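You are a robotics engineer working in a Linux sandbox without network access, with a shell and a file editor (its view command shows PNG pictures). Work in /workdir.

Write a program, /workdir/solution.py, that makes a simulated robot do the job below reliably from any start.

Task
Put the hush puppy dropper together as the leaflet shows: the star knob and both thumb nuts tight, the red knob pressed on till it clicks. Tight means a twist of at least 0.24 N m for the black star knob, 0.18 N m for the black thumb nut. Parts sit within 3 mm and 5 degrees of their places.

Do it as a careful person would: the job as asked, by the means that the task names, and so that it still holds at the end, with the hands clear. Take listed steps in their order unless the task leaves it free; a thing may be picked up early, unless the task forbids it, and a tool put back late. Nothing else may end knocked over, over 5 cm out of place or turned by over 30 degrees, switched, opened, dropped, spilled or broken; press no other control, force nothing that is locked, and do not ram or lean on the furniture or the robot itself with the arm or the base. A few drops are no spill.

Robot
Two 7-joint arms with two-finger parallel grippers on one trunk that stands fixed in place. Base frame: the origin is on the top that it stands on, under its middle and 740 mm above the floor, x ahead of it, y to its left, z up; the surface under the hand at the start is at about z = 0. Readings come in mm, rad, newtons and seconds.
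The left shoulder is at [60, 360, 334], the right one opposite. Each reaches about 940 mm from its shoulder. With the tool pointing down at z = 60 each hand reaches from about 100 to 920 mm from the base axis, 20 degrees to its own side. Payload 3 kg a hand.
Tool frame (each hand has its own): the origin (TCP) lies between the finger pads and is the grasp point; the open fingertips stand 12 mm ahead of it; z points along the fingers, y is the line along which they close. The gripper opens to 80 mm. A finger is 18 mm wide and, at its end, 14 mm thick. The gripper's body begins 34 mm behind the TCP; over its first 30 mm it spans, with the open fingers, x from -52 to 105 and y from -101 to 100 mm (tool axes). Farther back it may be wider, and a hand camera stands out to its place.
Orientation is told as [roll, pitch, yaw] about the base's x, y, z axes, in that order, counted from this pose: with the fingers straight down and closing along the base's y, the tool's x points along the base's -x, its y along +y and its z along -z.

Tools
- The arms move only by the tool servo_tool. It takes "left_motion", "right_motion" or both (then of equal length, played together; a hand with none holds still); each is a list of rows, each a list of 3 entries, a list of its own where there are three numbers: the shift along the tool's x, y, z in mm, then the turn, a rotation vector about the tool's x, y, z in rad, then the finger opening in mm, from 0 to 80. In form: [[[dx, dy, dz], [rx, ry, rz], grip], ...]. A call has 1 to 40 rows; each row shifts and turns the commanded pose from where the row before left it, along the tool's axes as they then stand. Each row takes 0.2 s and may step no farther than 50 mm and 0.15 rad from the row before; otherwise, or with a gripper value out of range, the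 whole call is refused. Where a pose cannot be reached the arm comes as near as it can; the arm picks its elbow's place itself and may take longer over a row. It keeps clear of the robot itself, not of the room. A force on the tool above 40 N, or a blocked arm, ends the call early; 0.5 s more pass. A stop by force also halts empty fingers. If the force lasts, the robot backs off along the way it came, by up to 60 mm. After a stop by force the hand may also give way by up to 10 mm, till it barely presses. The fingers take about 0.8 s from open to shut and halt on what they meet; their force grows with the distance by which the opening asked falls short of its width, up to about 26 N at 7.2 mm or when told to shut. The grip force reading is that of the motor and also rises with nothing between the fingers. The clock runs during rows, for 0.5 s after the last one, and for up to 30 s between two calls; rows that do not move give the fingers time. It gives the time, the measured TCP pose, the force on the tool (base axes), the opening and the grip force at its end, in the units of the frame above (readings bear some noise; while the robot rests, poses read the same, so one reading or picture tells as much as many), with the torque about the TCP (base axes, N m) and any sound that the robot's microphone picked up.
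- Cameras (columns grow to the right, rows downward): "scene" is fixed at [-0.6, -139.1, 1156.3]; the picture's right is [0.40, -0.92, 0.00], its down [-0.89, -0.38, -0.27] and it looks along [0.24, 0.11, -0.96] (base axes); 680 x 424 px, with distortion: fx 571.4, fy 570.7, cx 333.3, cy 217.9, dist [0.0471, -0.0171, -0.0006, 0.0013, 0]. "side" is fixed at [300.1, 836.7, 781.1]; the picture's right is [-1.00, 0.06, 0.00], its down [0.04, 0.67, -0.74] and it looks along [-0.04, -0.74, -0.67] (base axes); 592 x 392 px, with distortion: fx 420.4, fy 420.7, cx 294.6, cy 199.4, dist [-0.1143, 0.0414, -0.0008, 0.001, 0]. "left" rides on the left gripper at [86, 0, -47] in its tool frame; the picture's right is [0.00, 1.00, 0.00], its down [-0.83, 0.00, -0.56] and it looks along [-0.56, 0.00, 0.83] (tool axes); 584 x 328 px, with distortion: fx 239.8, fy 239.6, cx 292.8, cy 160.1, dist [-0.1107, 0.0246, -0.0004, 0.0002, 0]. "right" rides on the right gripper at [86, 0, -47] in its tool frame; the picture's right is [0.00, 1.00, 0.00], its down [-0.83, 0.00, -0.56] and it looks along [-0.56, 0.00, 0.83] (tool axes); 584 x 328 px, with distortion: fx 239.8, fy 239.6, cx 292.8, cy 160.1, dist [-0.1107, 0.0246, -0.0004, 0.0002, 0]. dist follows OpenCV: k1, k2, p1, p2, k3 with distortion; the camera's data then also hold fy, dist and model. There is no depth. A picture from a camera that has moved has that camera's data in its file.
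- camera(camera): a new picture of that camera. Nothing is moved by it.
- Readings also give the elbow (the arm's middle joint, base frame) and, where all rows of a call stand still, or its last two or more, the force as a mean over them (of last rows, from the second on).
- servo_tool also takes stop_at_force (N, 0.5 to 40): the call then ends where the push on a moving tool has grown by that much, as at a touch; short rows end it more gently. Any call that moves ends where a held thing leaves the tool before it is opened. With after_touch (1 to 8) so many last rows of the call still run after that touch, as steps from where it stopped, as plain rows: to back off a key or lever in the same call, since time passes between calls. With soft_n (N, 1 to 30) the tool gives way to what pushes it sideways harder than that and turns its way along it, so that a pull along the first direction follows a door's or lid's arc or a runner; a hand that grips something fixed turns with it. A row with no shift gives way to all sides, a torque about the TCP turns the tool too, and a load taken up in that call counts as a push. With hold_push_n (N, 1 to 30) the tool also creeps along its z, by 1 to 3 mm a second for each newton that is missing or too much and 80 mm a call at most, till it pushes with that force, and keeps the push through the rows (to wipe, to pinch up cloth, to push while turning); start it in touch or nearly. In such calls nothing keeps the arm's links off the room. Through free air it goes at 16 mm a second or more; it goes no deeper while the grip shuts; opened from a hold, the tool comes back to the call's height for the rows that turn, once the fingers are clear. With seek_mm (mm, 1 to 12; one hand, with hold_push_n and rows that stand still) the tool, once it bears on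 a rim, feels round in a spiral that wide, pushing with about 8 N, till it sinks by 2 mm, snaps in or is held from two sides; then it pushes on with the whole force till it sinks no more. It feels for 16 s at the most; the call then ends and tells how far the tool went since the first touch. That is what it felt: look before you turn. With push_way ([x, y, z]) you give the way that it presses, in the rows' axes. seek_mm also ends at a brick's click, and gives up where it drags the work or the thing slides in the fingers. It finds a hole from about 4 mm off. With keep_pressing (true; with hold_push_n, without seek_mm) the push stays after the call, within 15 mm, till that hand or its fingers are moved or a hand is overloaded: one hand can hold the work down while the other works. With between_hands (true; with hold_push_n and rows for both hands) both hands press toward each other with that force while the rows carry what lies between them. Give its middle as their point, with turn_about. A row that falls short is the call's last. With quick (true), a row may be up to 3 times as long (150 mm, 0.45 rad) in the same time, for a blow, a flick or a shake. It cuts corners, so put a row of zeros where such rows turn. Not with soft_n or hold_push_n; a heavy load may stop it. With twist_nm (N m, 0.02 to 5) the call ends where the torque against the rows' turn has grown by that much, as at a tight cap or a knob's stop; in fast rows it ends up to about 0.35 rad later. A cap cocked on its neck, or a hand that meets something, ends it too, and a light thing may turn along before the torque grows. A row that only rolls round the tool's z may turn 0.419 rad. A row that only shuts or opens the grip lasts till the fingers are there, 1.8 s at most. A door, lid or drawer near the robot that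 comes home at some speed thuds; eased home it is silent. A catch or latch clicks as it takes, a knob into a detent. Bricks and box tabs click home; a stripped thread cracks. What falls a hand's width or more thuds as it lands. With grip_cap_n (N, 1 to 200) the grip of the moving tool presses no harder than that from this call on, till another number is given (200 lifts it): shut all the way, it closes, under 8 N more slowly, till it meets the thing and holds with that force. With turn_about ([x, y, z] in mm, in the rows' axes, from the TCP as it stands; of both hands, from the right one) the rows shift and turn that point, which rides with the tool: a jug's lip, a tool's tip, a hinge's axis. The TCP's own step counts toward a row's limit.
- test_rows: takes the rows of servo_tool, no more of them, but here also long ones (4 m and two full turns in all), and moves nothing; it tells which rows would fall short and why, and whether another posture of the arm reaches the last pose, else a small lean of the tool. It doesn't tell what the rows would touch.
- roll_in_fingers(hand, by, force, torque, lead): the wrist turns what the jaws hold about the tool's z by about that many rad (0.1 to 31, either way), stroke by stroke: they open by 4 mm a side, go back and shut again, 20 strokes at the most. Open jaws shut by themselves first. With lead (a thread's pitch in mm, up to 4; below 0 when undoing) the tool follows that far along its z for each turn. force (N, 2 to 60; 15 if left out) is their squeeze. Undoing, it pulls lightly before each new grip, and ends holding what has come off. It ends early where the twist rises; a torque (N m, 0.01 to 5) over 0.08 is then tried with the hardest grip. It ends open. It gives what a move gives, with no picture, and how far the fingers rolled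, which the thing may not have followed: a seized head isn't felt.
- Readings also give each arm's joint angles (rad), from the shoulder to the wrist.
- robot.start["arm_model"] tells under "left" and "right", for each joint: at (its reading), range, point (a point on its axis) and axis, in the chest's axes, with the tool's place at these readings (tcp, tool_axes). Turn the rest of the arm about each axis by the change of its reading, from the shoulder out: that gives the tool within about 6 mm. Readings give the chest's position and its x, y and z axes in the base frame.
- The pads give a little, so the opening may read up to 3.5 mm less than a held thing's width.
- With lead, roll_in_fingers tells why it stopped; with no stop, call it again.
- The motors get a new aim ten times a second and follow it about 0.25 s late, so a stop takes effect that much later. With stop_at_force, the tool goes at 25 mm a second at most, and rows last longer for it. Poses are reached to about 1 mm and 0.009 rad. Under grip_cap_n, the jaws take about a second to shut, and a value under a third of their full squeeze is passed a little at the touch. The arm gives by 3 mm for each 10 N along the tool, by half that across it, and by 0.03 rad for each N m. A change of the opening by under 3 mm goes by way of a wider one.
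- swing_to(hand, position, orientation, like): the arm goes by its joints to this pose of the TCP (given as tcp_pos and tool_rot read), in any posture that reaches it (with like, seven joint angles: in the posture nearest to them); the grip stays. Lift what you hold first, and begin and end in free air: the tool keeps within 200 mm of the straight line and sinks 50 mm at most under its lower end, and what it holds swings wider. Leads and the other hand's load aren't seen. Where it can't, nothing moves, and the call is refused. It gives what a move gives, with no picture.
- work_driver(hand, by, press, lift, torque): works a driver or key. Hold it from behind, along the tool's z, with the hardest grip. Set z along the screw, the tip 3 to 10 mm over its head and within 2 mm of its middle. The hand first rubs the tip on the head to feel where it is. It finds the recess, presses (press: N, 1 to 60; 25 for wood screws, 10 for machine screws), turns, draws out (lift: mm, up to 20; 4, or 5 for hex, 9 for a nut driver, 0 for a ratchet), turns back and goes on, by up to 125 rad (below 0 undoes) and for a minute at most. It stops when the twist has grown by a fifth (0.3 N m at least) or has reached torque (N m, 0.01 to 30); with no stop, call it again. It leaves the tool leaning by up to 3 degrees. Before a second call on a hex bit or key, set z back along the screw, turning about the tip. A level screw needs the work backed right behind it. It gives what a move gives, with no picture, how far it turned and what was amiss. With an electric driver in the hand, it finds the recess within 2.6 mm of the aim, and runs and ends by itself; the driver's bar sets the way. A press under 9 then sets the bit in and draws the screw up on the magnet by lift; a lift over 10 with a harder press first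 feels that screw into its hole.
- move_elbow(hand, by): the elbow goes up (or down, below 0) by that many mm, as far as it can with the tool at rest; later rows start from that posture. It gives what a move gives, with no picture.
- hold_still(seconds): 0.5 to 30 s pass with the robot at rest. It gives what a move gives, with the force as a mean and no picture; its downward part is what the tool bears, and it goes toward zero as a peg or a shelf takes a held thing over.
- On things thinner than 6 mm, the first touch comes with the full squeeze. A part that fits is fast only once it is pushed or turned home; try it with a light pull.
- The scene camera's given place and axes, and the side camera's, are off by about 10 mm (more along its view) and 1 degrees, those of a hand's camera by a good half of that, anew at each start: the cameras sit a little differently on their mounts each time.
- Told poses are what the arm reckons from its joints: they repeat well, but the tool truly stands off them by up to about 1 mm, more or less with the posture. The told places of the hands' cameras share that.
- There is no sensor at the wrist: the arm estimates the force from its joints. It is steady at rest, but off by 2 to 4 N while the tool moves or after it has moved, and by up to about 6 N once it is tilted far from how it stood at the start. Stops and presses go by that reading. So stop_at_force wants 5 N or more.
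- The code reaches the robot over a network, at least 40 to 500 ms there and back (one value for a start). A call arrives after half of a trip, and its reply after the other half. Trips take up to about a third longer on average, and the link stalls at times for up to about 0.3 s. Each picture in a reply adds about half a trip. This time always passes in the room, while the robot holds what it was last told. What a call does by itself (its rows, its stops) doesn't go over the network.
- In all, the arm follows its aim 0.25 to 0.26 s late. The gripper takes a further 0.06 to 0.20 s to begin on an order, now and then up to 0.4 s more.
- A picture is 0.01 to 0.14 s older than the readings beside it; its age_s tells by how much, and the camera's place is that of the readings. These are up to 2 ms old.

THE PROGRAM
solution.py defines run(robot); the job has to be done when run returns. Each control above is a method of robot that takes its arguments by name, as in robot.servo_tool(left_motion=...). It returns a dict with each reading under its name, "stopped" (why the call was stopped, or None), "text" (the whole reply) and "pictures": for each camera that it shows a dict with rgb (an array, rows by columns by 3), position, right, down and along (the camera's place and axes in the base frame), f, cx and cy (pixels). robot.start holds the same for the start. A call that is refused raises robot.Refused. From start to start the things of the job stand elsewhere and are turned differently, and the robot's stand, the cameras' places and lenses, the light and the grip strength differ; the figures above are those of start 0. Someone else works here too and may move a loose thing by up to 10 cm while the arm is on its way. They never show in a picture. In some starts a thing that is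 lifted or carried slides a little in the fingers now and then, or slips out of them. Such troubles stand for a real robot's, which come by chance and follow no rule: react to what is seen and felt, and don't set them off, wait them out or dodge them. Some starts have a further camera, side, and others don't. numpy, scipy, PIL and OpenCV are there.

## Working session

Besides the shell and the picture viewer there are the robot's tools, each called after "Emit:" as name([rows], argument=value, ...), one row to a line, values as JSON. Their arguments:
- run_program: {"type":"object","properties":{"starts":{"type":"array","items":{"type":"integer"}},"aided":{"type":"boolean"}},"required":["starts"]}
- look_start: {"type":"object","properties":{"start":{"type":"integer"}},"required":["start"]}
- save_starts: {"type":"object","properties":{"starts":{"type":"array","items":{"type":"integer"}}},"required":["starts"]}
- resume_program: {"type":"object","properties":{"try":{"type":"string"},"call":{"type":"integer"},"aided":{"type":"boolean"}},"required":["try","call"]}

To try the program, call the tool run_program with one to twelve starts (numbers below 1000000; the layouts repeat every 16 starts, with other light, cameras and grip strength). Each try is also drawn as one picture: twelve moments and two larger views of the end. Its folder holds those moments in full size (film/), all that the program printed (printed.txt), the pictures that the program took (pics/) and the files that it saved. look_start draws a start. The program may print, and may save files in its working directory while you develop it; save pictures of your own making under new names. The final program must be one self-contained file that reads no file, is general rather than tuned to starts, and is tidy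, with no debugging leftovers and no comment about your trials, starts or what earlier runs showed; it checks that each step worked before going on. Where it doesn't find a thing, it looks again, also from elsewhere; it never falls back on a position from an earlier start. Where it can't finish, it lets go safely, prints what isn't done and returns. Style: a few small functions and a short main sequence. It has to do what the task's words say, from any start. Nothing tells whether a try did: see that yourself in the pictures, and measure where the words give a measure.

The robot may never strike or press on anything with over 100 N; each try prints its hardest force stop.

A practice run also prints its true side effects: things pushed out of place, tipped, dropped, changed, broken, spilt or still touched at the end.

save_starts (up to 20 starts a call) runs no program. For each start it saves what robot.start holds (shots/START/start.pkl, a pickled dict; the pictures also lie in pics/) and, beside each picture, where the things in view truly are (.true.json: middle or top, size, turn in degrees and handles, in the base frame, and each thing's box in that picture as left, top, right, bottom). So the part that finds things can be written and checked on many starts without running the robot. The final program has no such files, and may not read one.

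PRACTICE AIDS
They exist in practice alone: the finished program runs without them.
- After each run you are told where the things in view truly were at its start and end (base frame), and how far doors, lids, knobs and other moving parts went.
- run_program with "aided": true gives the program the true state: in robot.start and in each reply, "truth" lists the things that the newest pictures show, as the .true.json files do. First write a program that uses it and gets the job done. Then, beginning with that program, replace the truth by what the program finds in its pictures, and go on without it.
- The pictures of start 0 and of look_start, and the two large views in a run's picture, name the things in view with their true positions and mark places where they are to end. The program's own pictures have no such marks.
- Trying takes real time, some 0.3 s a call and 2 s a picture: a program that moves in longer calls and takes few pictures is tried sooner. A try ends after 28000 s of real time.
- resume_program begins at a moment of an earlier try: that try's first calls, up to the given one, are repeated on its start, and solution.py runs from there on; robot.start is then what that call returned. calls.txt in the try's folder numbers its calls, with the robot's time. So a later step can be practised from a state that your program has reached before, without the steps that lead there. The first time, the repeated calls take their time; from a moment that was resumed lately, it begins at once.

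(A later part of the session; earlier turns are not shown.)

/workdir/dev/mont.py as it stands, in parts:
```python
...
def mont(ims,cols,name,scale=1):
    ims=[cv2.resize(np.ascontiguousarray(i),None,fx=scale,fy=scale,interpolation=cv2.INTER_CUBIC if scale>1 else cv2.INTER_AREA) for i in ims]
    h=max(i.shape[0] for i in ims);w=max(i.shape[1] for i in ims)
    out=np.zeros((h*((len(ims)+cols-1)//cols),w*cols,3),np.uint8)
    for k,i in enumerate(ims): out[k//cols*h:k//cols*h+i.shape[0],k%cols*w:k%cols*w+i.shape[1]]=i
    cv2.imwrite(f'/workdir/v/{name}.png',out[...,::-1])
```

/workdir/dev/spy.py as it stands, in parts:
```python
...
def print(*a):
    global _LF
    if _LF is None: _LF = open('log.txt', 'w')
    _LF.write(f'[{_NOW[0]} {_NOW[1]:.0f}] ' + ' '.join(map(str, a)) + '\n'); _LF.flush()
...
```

```bash
cd /workdir && ls -la . src dev
```

```text
.:
total 52
drwxr-xr-x  9 agent agent 4096 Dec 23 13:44 .
drwxr-xr-x 22 root  root  4096 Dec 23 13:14 ..
drwxr-xr-x  2 agent agent 4096 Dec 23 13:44 dev
drwxr-xr-x  2 agent agent 4096 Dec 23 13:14 pics
drwxr-xr-x 19 agent agent 4096 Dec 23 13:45 runs
drwxr-xr-x 30 agent agent 4096 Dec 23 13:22 shots
-rw-r--r--  1 agent agent 6859 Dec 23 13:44 solution.py
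drwxr-xr-x  2 agent agent 4096 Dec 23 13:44 src
drwxr-xr-x  3 agent agent 4096 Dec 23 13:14 start0
-rw-r--r--  1 agent agent  743 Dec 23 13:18 tab.py
drwxr-xr-x  2 agent agent 4096 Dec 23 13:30 v

dev:
total 68
drwxr-xr-x 2 agent agent 4096 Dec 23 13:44 .
drwxr-xr-x 9 agent agent 4096 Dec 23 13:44 ..
-rw-r--r-- 1 agent agent  278 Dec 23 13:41 X6.pkl
-rw-r--r-- 1 agent agent 2121 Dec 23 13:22 base0.py
-rw-r--r-- 1 agent agent 2999 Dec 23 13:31 cal0.py
-rw-r--r-- 1 agent agent  642 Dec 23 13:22 e1.py
-rw-r--r-- 1 agent agent 1811 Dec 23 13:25 e2.py
-rw-r--r-- 1 agent agent 2446 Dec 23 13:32 e3.py
-rw-r--r-- 1 agent agent 2861 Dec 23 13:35 e4.py
-rw-r--r-- 1 agent agent  733 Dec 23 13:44 e5.py
-rw-r--r-- 1 agent agent 2367 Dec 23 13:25 kin0.py
-rw-r--r-- 1 agent agent  137 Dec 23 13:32 logp.py
-rw-r--r-- 1 agent agent  492 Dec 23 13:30 mont.py
-rw-r--r-- 1 agent agent 1638 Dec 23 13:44 spy.py
-rw-r--r-- 1 agent agent  709 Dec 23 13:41 t1.py
-rw-r--r-- 1 agent agent 1414 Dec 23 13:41 t2.py
-rw-r--r-- 1 agent agent  736 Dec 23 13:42 t3.py

src:
total 20
drwxr-xr-x 2 agent agent 4096 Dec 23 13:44 .
drwxr-xr-x 9 agent agent 4096 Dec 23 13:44 ..
-rw-r--r-- 1 agent agent 2422 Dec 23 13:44 10_head.py
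-rw-r--r-- 1 agent agent 6851 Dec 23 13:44 20_shapes.py
```

```bash
cd /workdir && cat src/10_head.py src/20_shapes.py
```

```text
"""Assembles the hush puppy dropper in the order of its leaflet.

The hand cameras are calibrated on a survey of the table. Parts are found by fitting
their shapes to the pictures, and are measured again before each grasp, in the hand
and once seated. Lengths are in mm, angles in rad, poses are 4 x 4 matrices.
"""
from functools import cached_property
from itertools import combinations, product

import cv2
import numpy as np
from scipy import ndimage
from scipy.optimize import least_squares
from scipy.spatial import cKDTree
from scipy.spatial.transform import Rotation

X, Y, Z = np.eye(3)
DOWN = np.diag([-1.0, 1.0, -1.0, 1.0])
norm = np.linalg.norm


class Setback(Exception):
    """An action did not have the intended result."""


# ---------------------------------------------------------------- geometry

def frame(axes, origin):
    axes, origin = np.asarray(axes, float), np.asarray(origin, float)
    pose = np.zeros(np.broadcast_shapes(axes.shape[:-2], origin.shape[:-1]) + (4, 4))
    pose[..., :3, :3], pose[..., :3, 3], pose[..., 3, 3] = axes, origin, 1
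    return pose


def shift(offset):
    return frame(np.eye(3), offset)


def turn(vector, about=(0, 0, 0)):
    axes = Rotation.from_rotvec(vector).as_matrix()
    return frame(axes, about - axes @ about)


def turn_vector(pose):
    return Rotation.from_matrix(pose[..., :3, :3]).as_rotvec()


def inverse(pose):
    return np.linalg.inv(pose)


def apply(pose, points):
    return np.asarray(points) @ pose[:3, :3].T + pose[:3, 3]


def unit(vectors):
    return vectors / np.maximum(norm(vectors, axis=-1, keepdims=True), 1e-9)


def angles(count):
    return np.arange(count) * 2 * np.pi / count


def lean(pose):
    """The angle between a pose's z axis and the vertical."""
    return np.arccos(np.clip(pose[..., 2, 2], -1, 1))


def between(start, end, fractions):
    """Poses on the straight way from start to end."""
    fractions = np.asarray(fractions)[..., None]
    poses = start @ turn(fractions * turn_vector(inverse(start) @ end))
    poses[..., :3, 3] += fractions * (end[:3, 3] - start[:3, 3])
    return poses


def steps(start, end, length, angle):
    """The way from start to end, cut into steps of at most this length and angle."""
    change = inverse(start) @ end
    count = int(max(norm(change[:3, 3]) / length, norm(turn_vector(change)) / angle)) + 1
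    return between(start, end, np.arange(1, count + 1) / count)


# ---------------------------------------------------------------- shapes

def circle(radius, turns=angles(36)):
    return np.column_stack([radius * np.cos(turns), radius * np.sin(turns)])


def rectangle(x0, x1, y0, y1):
    return np.array([(x0, y0), (x1, y0), (x1, y1), (x0, y1)], float)


def loft(*levels):
    """A solid through counter-clockwise outlines, given as (outline, z) from the bottom up."""
    return np.array([np.column_stack([outline, np.full(len(outline), z)]) for outline, z in levels])


def prism(outline, z0, z1):
    return loft((outline, z0), (outline, z1))


def block(x0, x1, y0, y1, z0, z1):
    return prism(rectangle(x0, x1, y0, y1), z0, z1)


def turned(*profile, at=(0, 0)):
    return loft(*[(circle(radius) + at, z) for radius, z in profile])


def edge_pieces(solid, outward):
    """Short pieces of a solid's edges: middle, extent and the normals of both faces."""
    around, upward = np.roll(solid, -1, 1) - solid, np.diff(solid, axis=0)
    sides = outward * unit(np.cross(around[:-1] + around[1:], upward))
    cap = np.broadcast_to(Z, sides[:1].shape)
    faces = np.concatenate([-cap, sides, cap])
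    edges = np.concatenate([np.stack([solid, around, faces[:-1], faces[1:]], 2),
                            np.stack([solid[:-1], upward, np.roll(sides, 1, 1), sides], 2)])
    for start, extent, first, second in edges.reshape(-1, 4, 3):
        count = int(norm(extent) / 2.5) + 1
        for index in range(count):
            yield start + extent * (index + 0.5) / count, extent / count, first, second


class Shape:
    """A rigid shape: its edges, the 1 mm cells that it fills and points on its surface."""

    def __init__(self, *solids, hollows=()):
        corners = np.concatenate([solid.reshape(-1, 3) for solid in solids])
        self.low = np.floor(corners.min(0)) - 1
        self.cells = np.zeros(np.ceil(corners.max(0) - self.low).astype(int) + 1, bool)
        for solid, filled in [(s, True) for s in solids] + [(h, False) for h in hollows]:
            self._fill(solid, filled)
        self.edges = np.array([piece for solid in solids for piece in edge_pieces(solid, 1)]
                              + [piece for hollow in hollows for piece in edge_pieces(hollow, -1)])
        self.centre = np.argwhere(self.cells).mean(0) + self.low + 0.5
        self.radius = norm(corners - self.centre, axis=1).max()
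        skin = np.argwhere(self.cells & ~ndimage.binary_erosion(self.cells))
        skin = np.random.default_rng(0).permutation(skin)
        self.skin = skin[np.sort(np.unique(skin // 4, axis=0, return_index=True)[1])] + self.low + 0.5

    def _fill(self, solid, filled):
        solid = solid - self.low
        for lower, upper in zip(solid, solid[1:]):
            for level in range(round(lower[0, 2]), round(upper[0, 2])):
                share = np.clip((level + 0.5 - lower[0, 2]) / (upper[0, 2] - lower[0, 2]), 0, 1)
                outline = 5 * (lower + share * (upper - lower))[:, 1::-1]
                fine = np.zeros(5 * np.array(self.cells.shape[:2]), np.uint8)
                cv2.fillPoly(fine, [outline.astype(np.int32)], 1)
                self.cells[fine[2::5, 2::5] > 0, level] = filled

    def contains(self, points):
        index = np.moveaxis((points - self.low).astype(np.int32), -1, 0)
        return self.cells.ravel()[np.ravel_multi_index(index, self.cells.shape, mode="clip")]

    def hides(self, points, eye):
        """Which points cannot be seen from the eye; both are given in the shape's frame."""
        ways = unit(eye - points)
        nearest = ((self.centre - points) * ways).sum(1)
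        near = norm(points + np.maximum(nearest, 0)[:, None] * ways - self.centre, axis=1) < self.radius
        along = np.maximum(nearest[near] - self.radius, 0)[:, None] + np.arange(0, 2 * self.radius, 2.0)
        near[near] = self.contains(points[near, None] + along[..., None] * ways[near, None]).any(1)
        return near


def arm_outline():
    half = np.vstack([circle(25, np.linspace(-1.48, -0.41, 7)), [(50, -10), (50, 10)],
                      circle(25, np.linspace(0.41, 0.8, 3)), [(17.5, 124)]])
    return np.vstack([half, half[::-1] * (-1, 1)])


def star_outline(mean_radius):
    return circle(mean_radius + 1.6 * np.cos(5 * angles(60)), angles(60))


def ball_profile(radius, height):
    return [(radius * np.cos(a), height + radius * np.sin(a)) for a in np.linspace(-0.9, 1.4, 12)]


SHAPES = {
    "stand": Shape(
        block(-65, 65, -60, 130, 0, 12), block(-15, 15, 90, 120, 12, 88), block(-10, 10, 95, 115, 88, 103),
        loft((rectangle(-8, 8, 89, 90), 38), (rectangle(-8, 8, 30, 90), 78), (rectangle(-8, 8, 30, 90), 88)),
        turned((3.8, 103), (3.8, 117), at=(0, 105)), turned((33.5, 12), (33.5, 17)),
        hollows=[turned((29.5, 12), (29.5, 17))]),
    "cup": Shape(turned((28.5, 0), (28.5, 26)), hollows=[turned((25.3, 3), (25.3, 26))]),
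    "arm": Shape(
        prism(arm_outline(), 0, 16), *[turned((2.7, 16), (2.7, 38), (1.2, 44), at=(x, 0)) for x in (-37, 37)],
        hollows=[turned((16.6, 0), (16.6, 15), (17.6, 16)), block(-10.6, 10.6, 94.4, 115.6, 0, 16)]),
    "star knob": Shape(
        turned((13, 0), (13, 15)),
        loft((star_outline(16.4), 15), (star_outline(16.4), 26), (star_outline(15), 28)),
        hollows=[turned((4.3, 0), (4.3, 15))]),
    "nozzle": Shape(
        turned((13, 0), (16, 10), (16, 32), (23, 32), (23, 41), (15, 41), (15, 53), (13, 56)),
        hollows=[turned((9, 0), (10.4, 56))]),
    "ring": Shape(turned((23.5, 0), (23.5, 5)), hollows=[turned((15.5, 0), (15.5, 5))]),
    "hopper": Shape(
        turned((24, 0), (24, 6), (19.5, 6), (19.5, 14), (52, 50), (52, 80)),
        block(51, 82, -13, 13, 68, 80), block(-82, -51, -13, 13, 68, 80), block(-37, 37, -7, 7, 0, 6),
        *[turned((3, 80), (3, 103), at=(x, 0)) for x in (-70, 70)],
        *[turned((8, 0), (8, 6), at=(x, 0)) for x in (-37, 37)],
        hollows=[turned((15.6, 0), (15.6, 15), (49, 51), (49, 80))]),
    "plunger": Shape(turned((6, 0), (9, 6), (9, 18), (14, 19), (14, 26), (7, 34), (6, 34), (6, 55), (10.5, 55),
                            (10.5, 59), (6, 59), (6, 116), (3.5, 116), (3.5, 125), (2, 128))),
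    "spring": Shape(turned((9.7, 0), (9.7, 32.5)), hollows=[turned((7.2, 0), (7.2, 32.5))]),
    "bridge": Shape(block(-82, 82, -12, 12, 0, 10),
                    hollows=[turned((r, 0), (r, 10), at=(x, 0)) for x, r in ((-70, 3.6), (0, 6.7), (70, 3.6))]),
    "thumb nut": Shape(turned((9.5, 0), (9.5, 4), (13.7, 4), (13.7, 14)), hollows=[turned((3.3, 0), (3.3, 14))]),
    "red knob": Shape(turned((10, 0), *ball_profile(16, 21.3)), hollows=[turned((3.7, 0), (3.7, 13))]),
    "finger": Shape(loft((rectangle(-13, 13, 10, 29), -40), (rectangle(-13, 13, 10, 29), -24),
                         (rectangle(-10.5, 10.5, -2, 19), -9), (rectangle(-10, 10, -2, 16), 13))),
}
```

```bash
cd /workdir && cat dev/base0.py dev/kin0.py dev/cal0.py dev/spy.py dev/mont.py tab.py
```

```text
import numpy as np, cv2, pickle, time
from scipy.spatial.transform import Rotation as Rot
DOWN = np.diag([-1., 1., -1.])
def rot(v): return Rot.from_rotvec(v).as_matrix()
def ori(yaw=0., pitch=0., roll=0.): return Rot.from_euler('xyz',[roll,pitch,yaw]).as_matrix()@DOWN
def rpy(R): return Rot.from_matrix(R@DOWN).as_euler('xyz')
class Bot:
    def __init__(s, robot):
        s.r=robot; s.st=robot.start; s.grip={h:80. for h in('left','right')}; s.log=[]
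    def call(s,name,**k):
        r=getattr(s.r,name)(**k)
        if 'left_tcp_pos' in r: s.st=r
        if r.get('stopped'): print('STOP',name,r['stopped'])
        return r
    def pose(s,h):
        a=s.st[h+'_tool_rot']
        return np.array(s.st[h+'_tcp_pos'],float), ori(a[2],a[1],a[0])
    def rows(s,h,p,R,step=45,turn=.14):
        p0,R0=s.pose(h)
        R=R0 if R is None else R
        w=Rot.from_matrix(R0.T@R).as_rotvec(); d=np.array(p,float)-p0
        n=int(max(1,np.ceil(np.linalg.norm(d)/step),np.ceil(np.linalg.norm(w)/turn)))
        return [[((R0@rot(w*i/n)).T@d/n).tolist(),(w/n).tolist(),s.grip[h]] for i in range(n)]
    def go(s,h,p,R=None,step=45,turn=.14,**k):
        rows=s.rows(h,p,R,step,turn)
        for i in range(0,len(rows),40):
            r=s.call('servo_tool',**{h+'_motion':rows[i:i+40]},**k)
            if r['stopped']: break
        return r
    def setgrip(s,h,w,**k):
        s.grip[h]=w
        return s.call('servo_tool',**{h+'_motion':[[[0,0,0],[0,0,0],w]]},**k)
    def shot(s,h,tag=''):
        r=s.call('camera',camera=h)
        s.log.append(dict(tag=tag,cam=h,pic=r['pictures'][h],st={k:v for k,v in s.st.items() if k!='pictures'},truth=r.get('truth')))
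        return r
    def save(s,n='log.pkl'): pickle.dump(s.log,open(n,'wb'))
    def view(s,h,target,dist,R):
        c=np.array(target,float)-R@np.array([-.56,0,.83])*dist
        return s.go(h,c-R@np.array([86,0,-47.]),R)
    def show(s,h,tag=''):
        st=s.st
        print(tag,st['time_s'],st[h+'_tcp_pos'],st[h+'_tool_rot'],'F',st[h+'_ft_force'],'T',st[h+'_wrist_torque'],'w',st[h+'_gripper_width'],st[h+'_grasp_force'],'q',st[h+'_joint angles'])
def frame(R=np.eye(3), p=(0,0,0)):
    R,p=np.asarray(R,float),np.asarray(p,float)
    T=np.zeros(np.broadcast_shapes(R.shape[:-2],p.shape[:-1])+(4,4)); T[...,:3,:3]=R; T[...,:3,3]=p; T[...,3,3]=1
    return T
class Kin:
    def __init__(s,start,side):
        m=start['arm_model'][side]; c=np.array(start['chest position'])
        s.at=np.array(m['at']); s.lo,s.hi=np.array(m['range']).T
        s.pt=np.array(m['point'])+c; s.ax=np.array(m['axis']); s.ax/=np.linalg.norm(s.ax,axis=1)[:,None]
        s.T0=frame(np.array(m['tool_axes']).T,np.array(m['tcp'])+c); s.sign=s.ax[0,2]
    def fk(s,q):
        T=np.tile(np.eye(4),(len(q),1,1)); P=[];A=[]
        for i in range(7):
            P.append(T[:,:3,:3]@s.pt[i]+T[:,:3,3]); A.append(T[:,:3,:3]@s.ax[i])
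            R=rot((q[:,i]-s.at[i])[:,None]*s.ax[i]); T=T@frame(R,s.pt[i]-R@s.pt[i])
        return T@s.T0,np.stack(P,1),np.stack(A,1)
    def ik(s,G,margin=.12):
        d=G[:,:3,3]-207*G[:,:3,2]-s.pt[0]; hd=np.arctan2(d[:,1],d[:,0])
        M=G[:,:3,:3]@DOWN; yaw=np.arctan2(M[:,1,0]-M[:,0,1],M[:,0,0]+M[:,1,1])
        q=np.tile([0,0,0,2.3,0,.85,0.],(len(G),1)); q[:,0]=s.sign*hd
        q[:,6]=(s.sign*(hd-yaw)+.785+np.pi)%(2*np.pi)-np.pi-.785
        for i in range(60):
            T,P,A=s.fk(q)
            e=np.hstack([G[:,:3,3]-T[:,:3,3],250*Rot.from_matrix(G[:,:3,:3]@T[:,:3,:3].transpose(0,2,1)).as_rotvec()])
            J=np.concatenate([np.cross(A,T[:,None,:3,3]-P),250*A],2)
            dq=(J@np.linalg.solve(J.transpose(0,2,1)@J+400*np.eye(6),e[...,None]))[...,0]
            q=np.clip(q+dq/np.maximum(1,np.abs(dq).max(1,keepdims=True)/.2),s.lo+margin,s.hi-margin)
        return q,np.linalg.norm(e,axis=1)<1
def viewpose(target,dist,az,off):
    # camera looks along azimuth az, 'off' rad from straight down
    R=ori(az,.593-off)
    return frame(R,np.array(target,float)-R@np.array([-.56,0,.83])*dist-R@np.array([86,0,-47.]))
def swing(b,h,T):
    q,ok=b.kin[h].ik(T[None])
    if not ok[0]: print('no ik',T[:3,3].round()); return False
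    try:
        r=b.call('swing_to',hand=h,position=T[:3,3].tolist(),orientation=rpy(T[:3,:3]).tolist(),like=q[0].tolist())
    except b.r.Refused as e:
        print('refused',T[:3,3].round(),e); return False
    print('swing',h,r['time_s'],(b.pose(h)[0]-T[:3,3]).round(1),q[0].round(2),(np.array(r[h+'_joint angles'])-q[0]).round(2))
    return True
exec(open('/workdir/dev/base0.py').read()); exec(open('/workdir/dev/kin0.py').read())
from scipy.optimize import least_squares
from mont import mont
np.set_printoptions(precision=2,suppress=True,linewidth=200)
def camT(p): return frame(Rot.from_matrix(np.column_stack([p['right'],p['down'],p['along']])).as_matrix(),p['position'])
def toolT(l): 
    a=l['st'][l['cam']+'_tool_rot']; return frame(ori(a[2],a[1],a[0]),l['st'][l['cam']+'_tcp_pos'])
def Kof(p): return np.array([[p['f'],0,p['cx']],[0,p['fy'],p['cy']],[0,0,1]])
def proj(p,T,X):
    c=(X-T[:3,3])@T[:3,:3]; z=np.maximum(c[...,2],1e-3); x=c[...,0]/z;y=c[...,1]/z; r=np.minimum(x*x+y*y,4); k1,k2,p1,p2,k3=p['dist']
    d=1+r*(k1+r*(k2+r*k3))
    return np.stack([p['f']*(x*d+2*p1*x*y+p2*(r+2*x*x))+p['cx'],p['fy']*(y*d+p1*(r+2*y*y)+2*p2*x*y)+p['cy']],-1)
def rays(p,uv):
    n=cv2.undistortPointsIter(np.asarray(uv,float).reshape(-1,1,2),Kof(p),p['dist'],None,None,(3,30,1e-6))[:,0]
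    return np.c_[n,np.ones(len(n))]
def feats(p):
    g=cv2.cvtColor(p['rgb'],cv2.COLOR_RGB2GRAY)
    m=np.full(g.shape,255,np.uint8); m[225:,40:215]=0; m[225:,365:545]=0
    k,d=cv2.SIFT_create(contrastThreshold=.015,enable_precise_upscale=True).detectAndCompute(g,m)
    return rays(p,[a.pt for a in k]),d
def calib(P,verbose=True):
    F=[feats(p) for p in P]; T=np.array([camT(p) for p in P]); I=[];J=[];A=[];B=[]
    for i in range(len(P)):
        for j in range(i):
            for m,n in cv2.BFMatcher().knnMatch(F[i][1],F[j][1],k=2):
                if m.distance<.8*n.distance: I.append(i);J.append(j);A.append(F[i][0][m.queryIdx]);B.append(F[j][0][m.trainIdx])
    I,J,A,B=map(np.array,(I,J,A,B))
    def res(x,k):
        C=T@frame(rot(x[:3]/1000),x[3:6])
        s=np.array([1+x[6]/1000,1+x[6]/1000,1]) if len(x)>6 else 1
        a=np.einsum('nij,nj->ni',C[I[k],:3,:3],A[k]*s);b=np.einsum('nij,nj->ni',C[J[k],:3,:3],B[k]*s);t=C[I[k],:3,3]-C[J[k],:3,3]
        ta,tb=np.cross(t,a),np.cross(t,b)
        return 240*(ta*b).sum(1)/np.sqrt((ta**2).sum(1)+(tb**2).sum(1))
    x=np.zeros(6); k=np.ones(len(I),bool)
    for g in(15,4,1.5):
        k=np.abs(res(x,slice(None)))<g
        r=least_squares(res,x,args=(k,),loss='cauchy',f_scale=g/4); x=r.x
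    if verbose:
        print(k.sum(),len(k),np.std(r.fun).round(2),x,np.sqrt(np.diag(np.linalg.inv(r.jac.T@r.jac)))*.3)
        print('   with f',least_squares(res,np.r_[x,0],args=(k,),loss='cauchy',f_scale=g/4).x)
    return frame(rot(x[:3]/1000),x[3:6])
if __name__=='__main__':
  for s in(13,7):
    L=pickle.load(open(f'../runs/004_start{s}/log.pkl','rb'))
    for h in('right','left'):
        M=np.array([np.linalg.inv(toolT(l))@camT(l['pic']) for l in L if l['cam']==h])
        print(s,h,M[:,:3,3].mean(0),M[:,:3,3].std(0),Rot.from_matrix(M[:,:3,:3]).as_rotvec().mean(0)*1000,Rot.from_matrix(M[:,:3,:3]).as_rotvec().std(0)*1000)
        for tags in(None,['survey'],['roll'],['survey','roll']):
            calib([l['pic'] for l in L if l['cam']==h and (tags is None or l['tag'] in tags)])


# ---- dev harness
import pickle as _pk, time as _tm, traceback as _tb, builtins as _bi
np.set_printoptions(precision=2, suppress=True, linewidth=220)
_LF = None
_NOW = [0, 0.0]
def print(*a):
    global _LF
    if _LF is None: _LF = open('log.txt', 'w')
    _LF.write(f'[{_NOW[0]} {_NOW[1]:.0f}] ' + ' '.join(map(str, a)) + '\n'); _LF.flush()
class _Spy:
    def __init__(s, robot):
        s._r = robot; s.start = robot.start; s.Refused = robot.Refused; s._f = open('calls.pkl', 'wb'); s.truth = robot.start.get('truth')
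        s._put('start', {}, robot.start)
    def _put(s, name, k, r):
        if isinstance(r, dict):
            if r.get('truth'): s.truth = r['truth']
            r = dict(r); r['pictures'] = {c: {a: b for a, b in p.items() if a != 'rgb'} for c, p in r.get('pictures', {}).items()}
        _pk.dump((name, k, r), s._f); s._f.flush()
    def __getattr__(s, name):
        def f(**k):
            _NOW[0] += 1
            try: r = getattr(s._r, name)(**k)
            except s.Refused as e:
                s._put(name, k, str(e)); print('REFUSED', name, str(e)[:90], np.round(k.get('position', 0))); raise
            _NOW[1] = r.get('time_s', _NOW[1])
            if r.get('stopped'): print('STOP', name, r['stopped'][:150])
            s._put(name, k, r); return r
        return f
def run(robot, _run=run):
    t, c = _tm.time(), _tm.process_time()
    try: _run(_Spy(robot))
    except Exception: print(_tb.format_exc()); _bi.print(_tb.format_exc()[-600:])
    import resource
    print('END wall', round(_tm.time() - t), 'cpu', round(_tm.process_time() - c), 'MB', resource.getrusage(0).ru_maxrss // 1024)
import cv2,numpy as np,pickle
def mont(ims,cols,name,scale=1):
    ims=[cv2.resize(np.ascontiguousarray(i),None,fx=scale,fy=scale,interpolation=cv2.INTER_CUBIC if scale>1 else cv2.INTER_AREA) for i in ims]
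    h=max(i.shape[0] for i in ims);w=max(i.shape[1] for i in ims)
    out=np.zeros((h*((len(ims)+cols-1)//cols),w*cols,3),np.uint8)
    for k,i in enumerate(ims): out[k//cols*h:k//cols*h+i.shape[0],k%cols*w:k%cols*w+i.shape[1]]=i
    cv2.imwrite(f'/workdir/v/{name}.png',out[...,::-1])
import json,glob,sys,pickle
from collections import defaultdict
D=defaultdict(list)
for i in map(int,sys.argv[1:]):
    seen=set()
    for f in glob.glob(f'shots/{i}/pics/*.true.json'):
        for t in json.load(open(f))['things']:
            k=(t['name'],tuple(t.get('centre',[])))
            if k in seen: continue
            seen.add(k)
            D[t['name']].append((i,t))
for n,l in D.items():
    if 'napkin' in n or 'towel' in n or 'cloth' in n: continue
    print(n)
    for i,t in l: print('  ',i,*[[int(x) for x in t[k]] if isinstance(t[k],list) else int(t[k]) for k in ('centre','size','yaw','tilt','foot_top_z') if k in t],{k:v for k,v in t.items() if k not in('name','centre','size','yaw','tilt','foot_top_z','box')} or '')
```

View /workdir/start0/pics/000_scene.png

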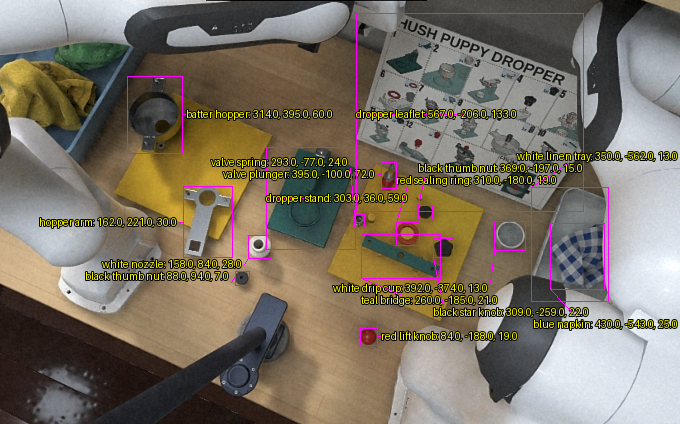

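```bash
cd /workdir && ls v runs runs/007_start0 runs/007_start0/pics start0/pics && python3 tab.py 0 1
```

```text
runs:
003_start0
004_start13
004_start7
005_start13
006_start13
007_start0
007_start1
007_start11
007_start12
007_start13
007_start15
007_start3
007_start4
007_start5
007_start7
007_start8
007_start9

runs/007_start0:
calls.pkl
calls.txt
film
film.png
log.txt
pics
printed.txt
solution.py

runs/007_start0/pics:
000_left.json
000_left.png
000_right.json
000_right.png
000_scene.json
000_scene.png
000_side.json
000_side.png
008_right.json
008_right.png
012_right.json
012_right.png
015_right.json
015_right.png
019_right.json
019_right.png
022_right.json
022_right.png
026_right.json
026_right.png
030_right.json
030_right.png
035_left.json
035_left.png
039_left.json
039_left.png
042_left.json
042_left.png
046_left.json
046_left.png
049_left.json
049_left.png
053_left.json
053_left.png
057_left.json
057_left.png

start0/pics:
000_left.json
000_left.png
000_right.json
000_right.png
000_scene.json
000_scene.png
000_side.json
000_side.png

v:
a.png
b.png
lf0.png
lf1.png
lf2.png
sc0.png
sc1.png
sc2.png
sc3.png
dropper stand
   0 [303, 36, 59] [130, 190, 117] -86 0 [0, 117] 
   1 [380, 215, 59] [130, 190, 117] -90 0 [0, 117] 
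white drip cup
   0 [392, -374, 13] [57, 57, 26] 107 0 [0, 26] 
   1 [435, -115, 21] [57, 57, 26] -90 0 [8, 34] 
hopper arm
   0 [162, 221, 30] [100, 150, 44] 103 0 [8, 52] 
   1 [254, 387, 30] [100, 150, 44] -98 0 [8, 52] 
white nozzle
   0 [158, 84, 28] [46, 46, 56] -17 0 [0, 56] 
   1 [247, 86, 36] [46, 46, 56] 138 0 [8, 64] 
red sealing ring
   0 [310, -180, 19] [47, 47, 5] -90 0 [16, 21] 
   1 [360, -30, 19] [47, 47, 5] -90 0 [16, 21] 
batter hopper
   0 [314, 395, 60] [164, 104, 103] -160 0 [8, 111] 
   1 [284, 622, 45] [164, 104, 103] -5 62 [-38, 128] 
valve plunger
   0 [395, -100, 72] [28, 28, 128] -90 0 [8, 136] 
   1 [445, 50, 72] [28, 28, 128] -90 0 [8, 136] 
valve spring
   0 [293, -77, 24] [20, 20, 32] 102 0 [8, 41] 
   1 [414, -236, 16] [20, 20, 32] -62 0 [0, 33] 
teal bridge
   0 [260, -185, 21] [164, 24, 10] -90 0 [16, 26] 
   1 [310, -35, 21] [164, 24, 10] -90 0 [16, 26] 
black star knob
   0 [309, -259, 22] [36, 36, 28] -107 0 [8, 36] 
   1 [210, 171, 14] [36, 36, 28] 152 0 [0, 28] 
black thumb nut
   0 [88, 94, 7] [28, 28, 14] -156 0 [0, 14] 
   0 [369, -197, 15] [28, 28, 14] 98 0 [8, 22] 
   1 [226, -220, 7] [28, 28, 14] -117 0 [0, 14] 
   1 [364, -167, 11] [28, 28, 14] -16 47 [-7, 29] 
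red lift knob
   0 [84, -188, 19] [33, 33, 37] -142 0 [0, 37] 
   1 [173, -137, 19] [33, 33, 37] -164 0 [0, 37] 
dropper leaflet
   0 [567, -206, 133] [420, 193, 265] -89 0 [0, 265] 
   1 [609, -62, 133] [420, 193, 265] -91 0 [0, 265] 
white linen tray
   0 [350, -562, 13] [390, 235, 25] 0 0 [0, 25] 
yellow parts board
   1 [357, 452, 4] [250, 260, 8] -82 0 [0, 8] 
yellow peg board
   1 [350, -35, 14] [250, 260, 28] -90 0 [0, 28] 
```

```bash
cd /workdir && cat > dev/m1.py <<'E'
import sys,glob,cv2
sys.path.insert(0,'/workdir/dev')
from mont import mont
d=sys.argv[1]; pat=sys.argv[2]; cols=int(sys.argv[3]); sc=float(sys.argv[4])
fs=sorted(glob.glob(f'/workdir/runs/{d}/pics/{pat}.png'))
if len(sys.argv)>5:
    lo,hi=int(sys.argv[5]),int(sys.argv[6]); fs=[f for f in fs if lo<=int(f.split('/')[-1].split('_')[0])<=hi]
ims=[]
for f in fs:
    i=cv2.imread(f)[...,::-1].copy(); cv2.putText(i,f.split('/')[-1][:-4],(5,20),0,.6,(255,0,255),2); ims.append(i)
mont(ims,cols,'a',sc)
E
python3 dev/m1.py 007_start0 '*t' 3 0.9 1 99; python3 -c "
from PIL import Image
for n in ['lf0','lf1','lf2']: print(Image.open('/workdir/v/'+n+'.png').size)"
```

```text
(1110, 2250)
(1110, 2250)
(1110, 2250)
```

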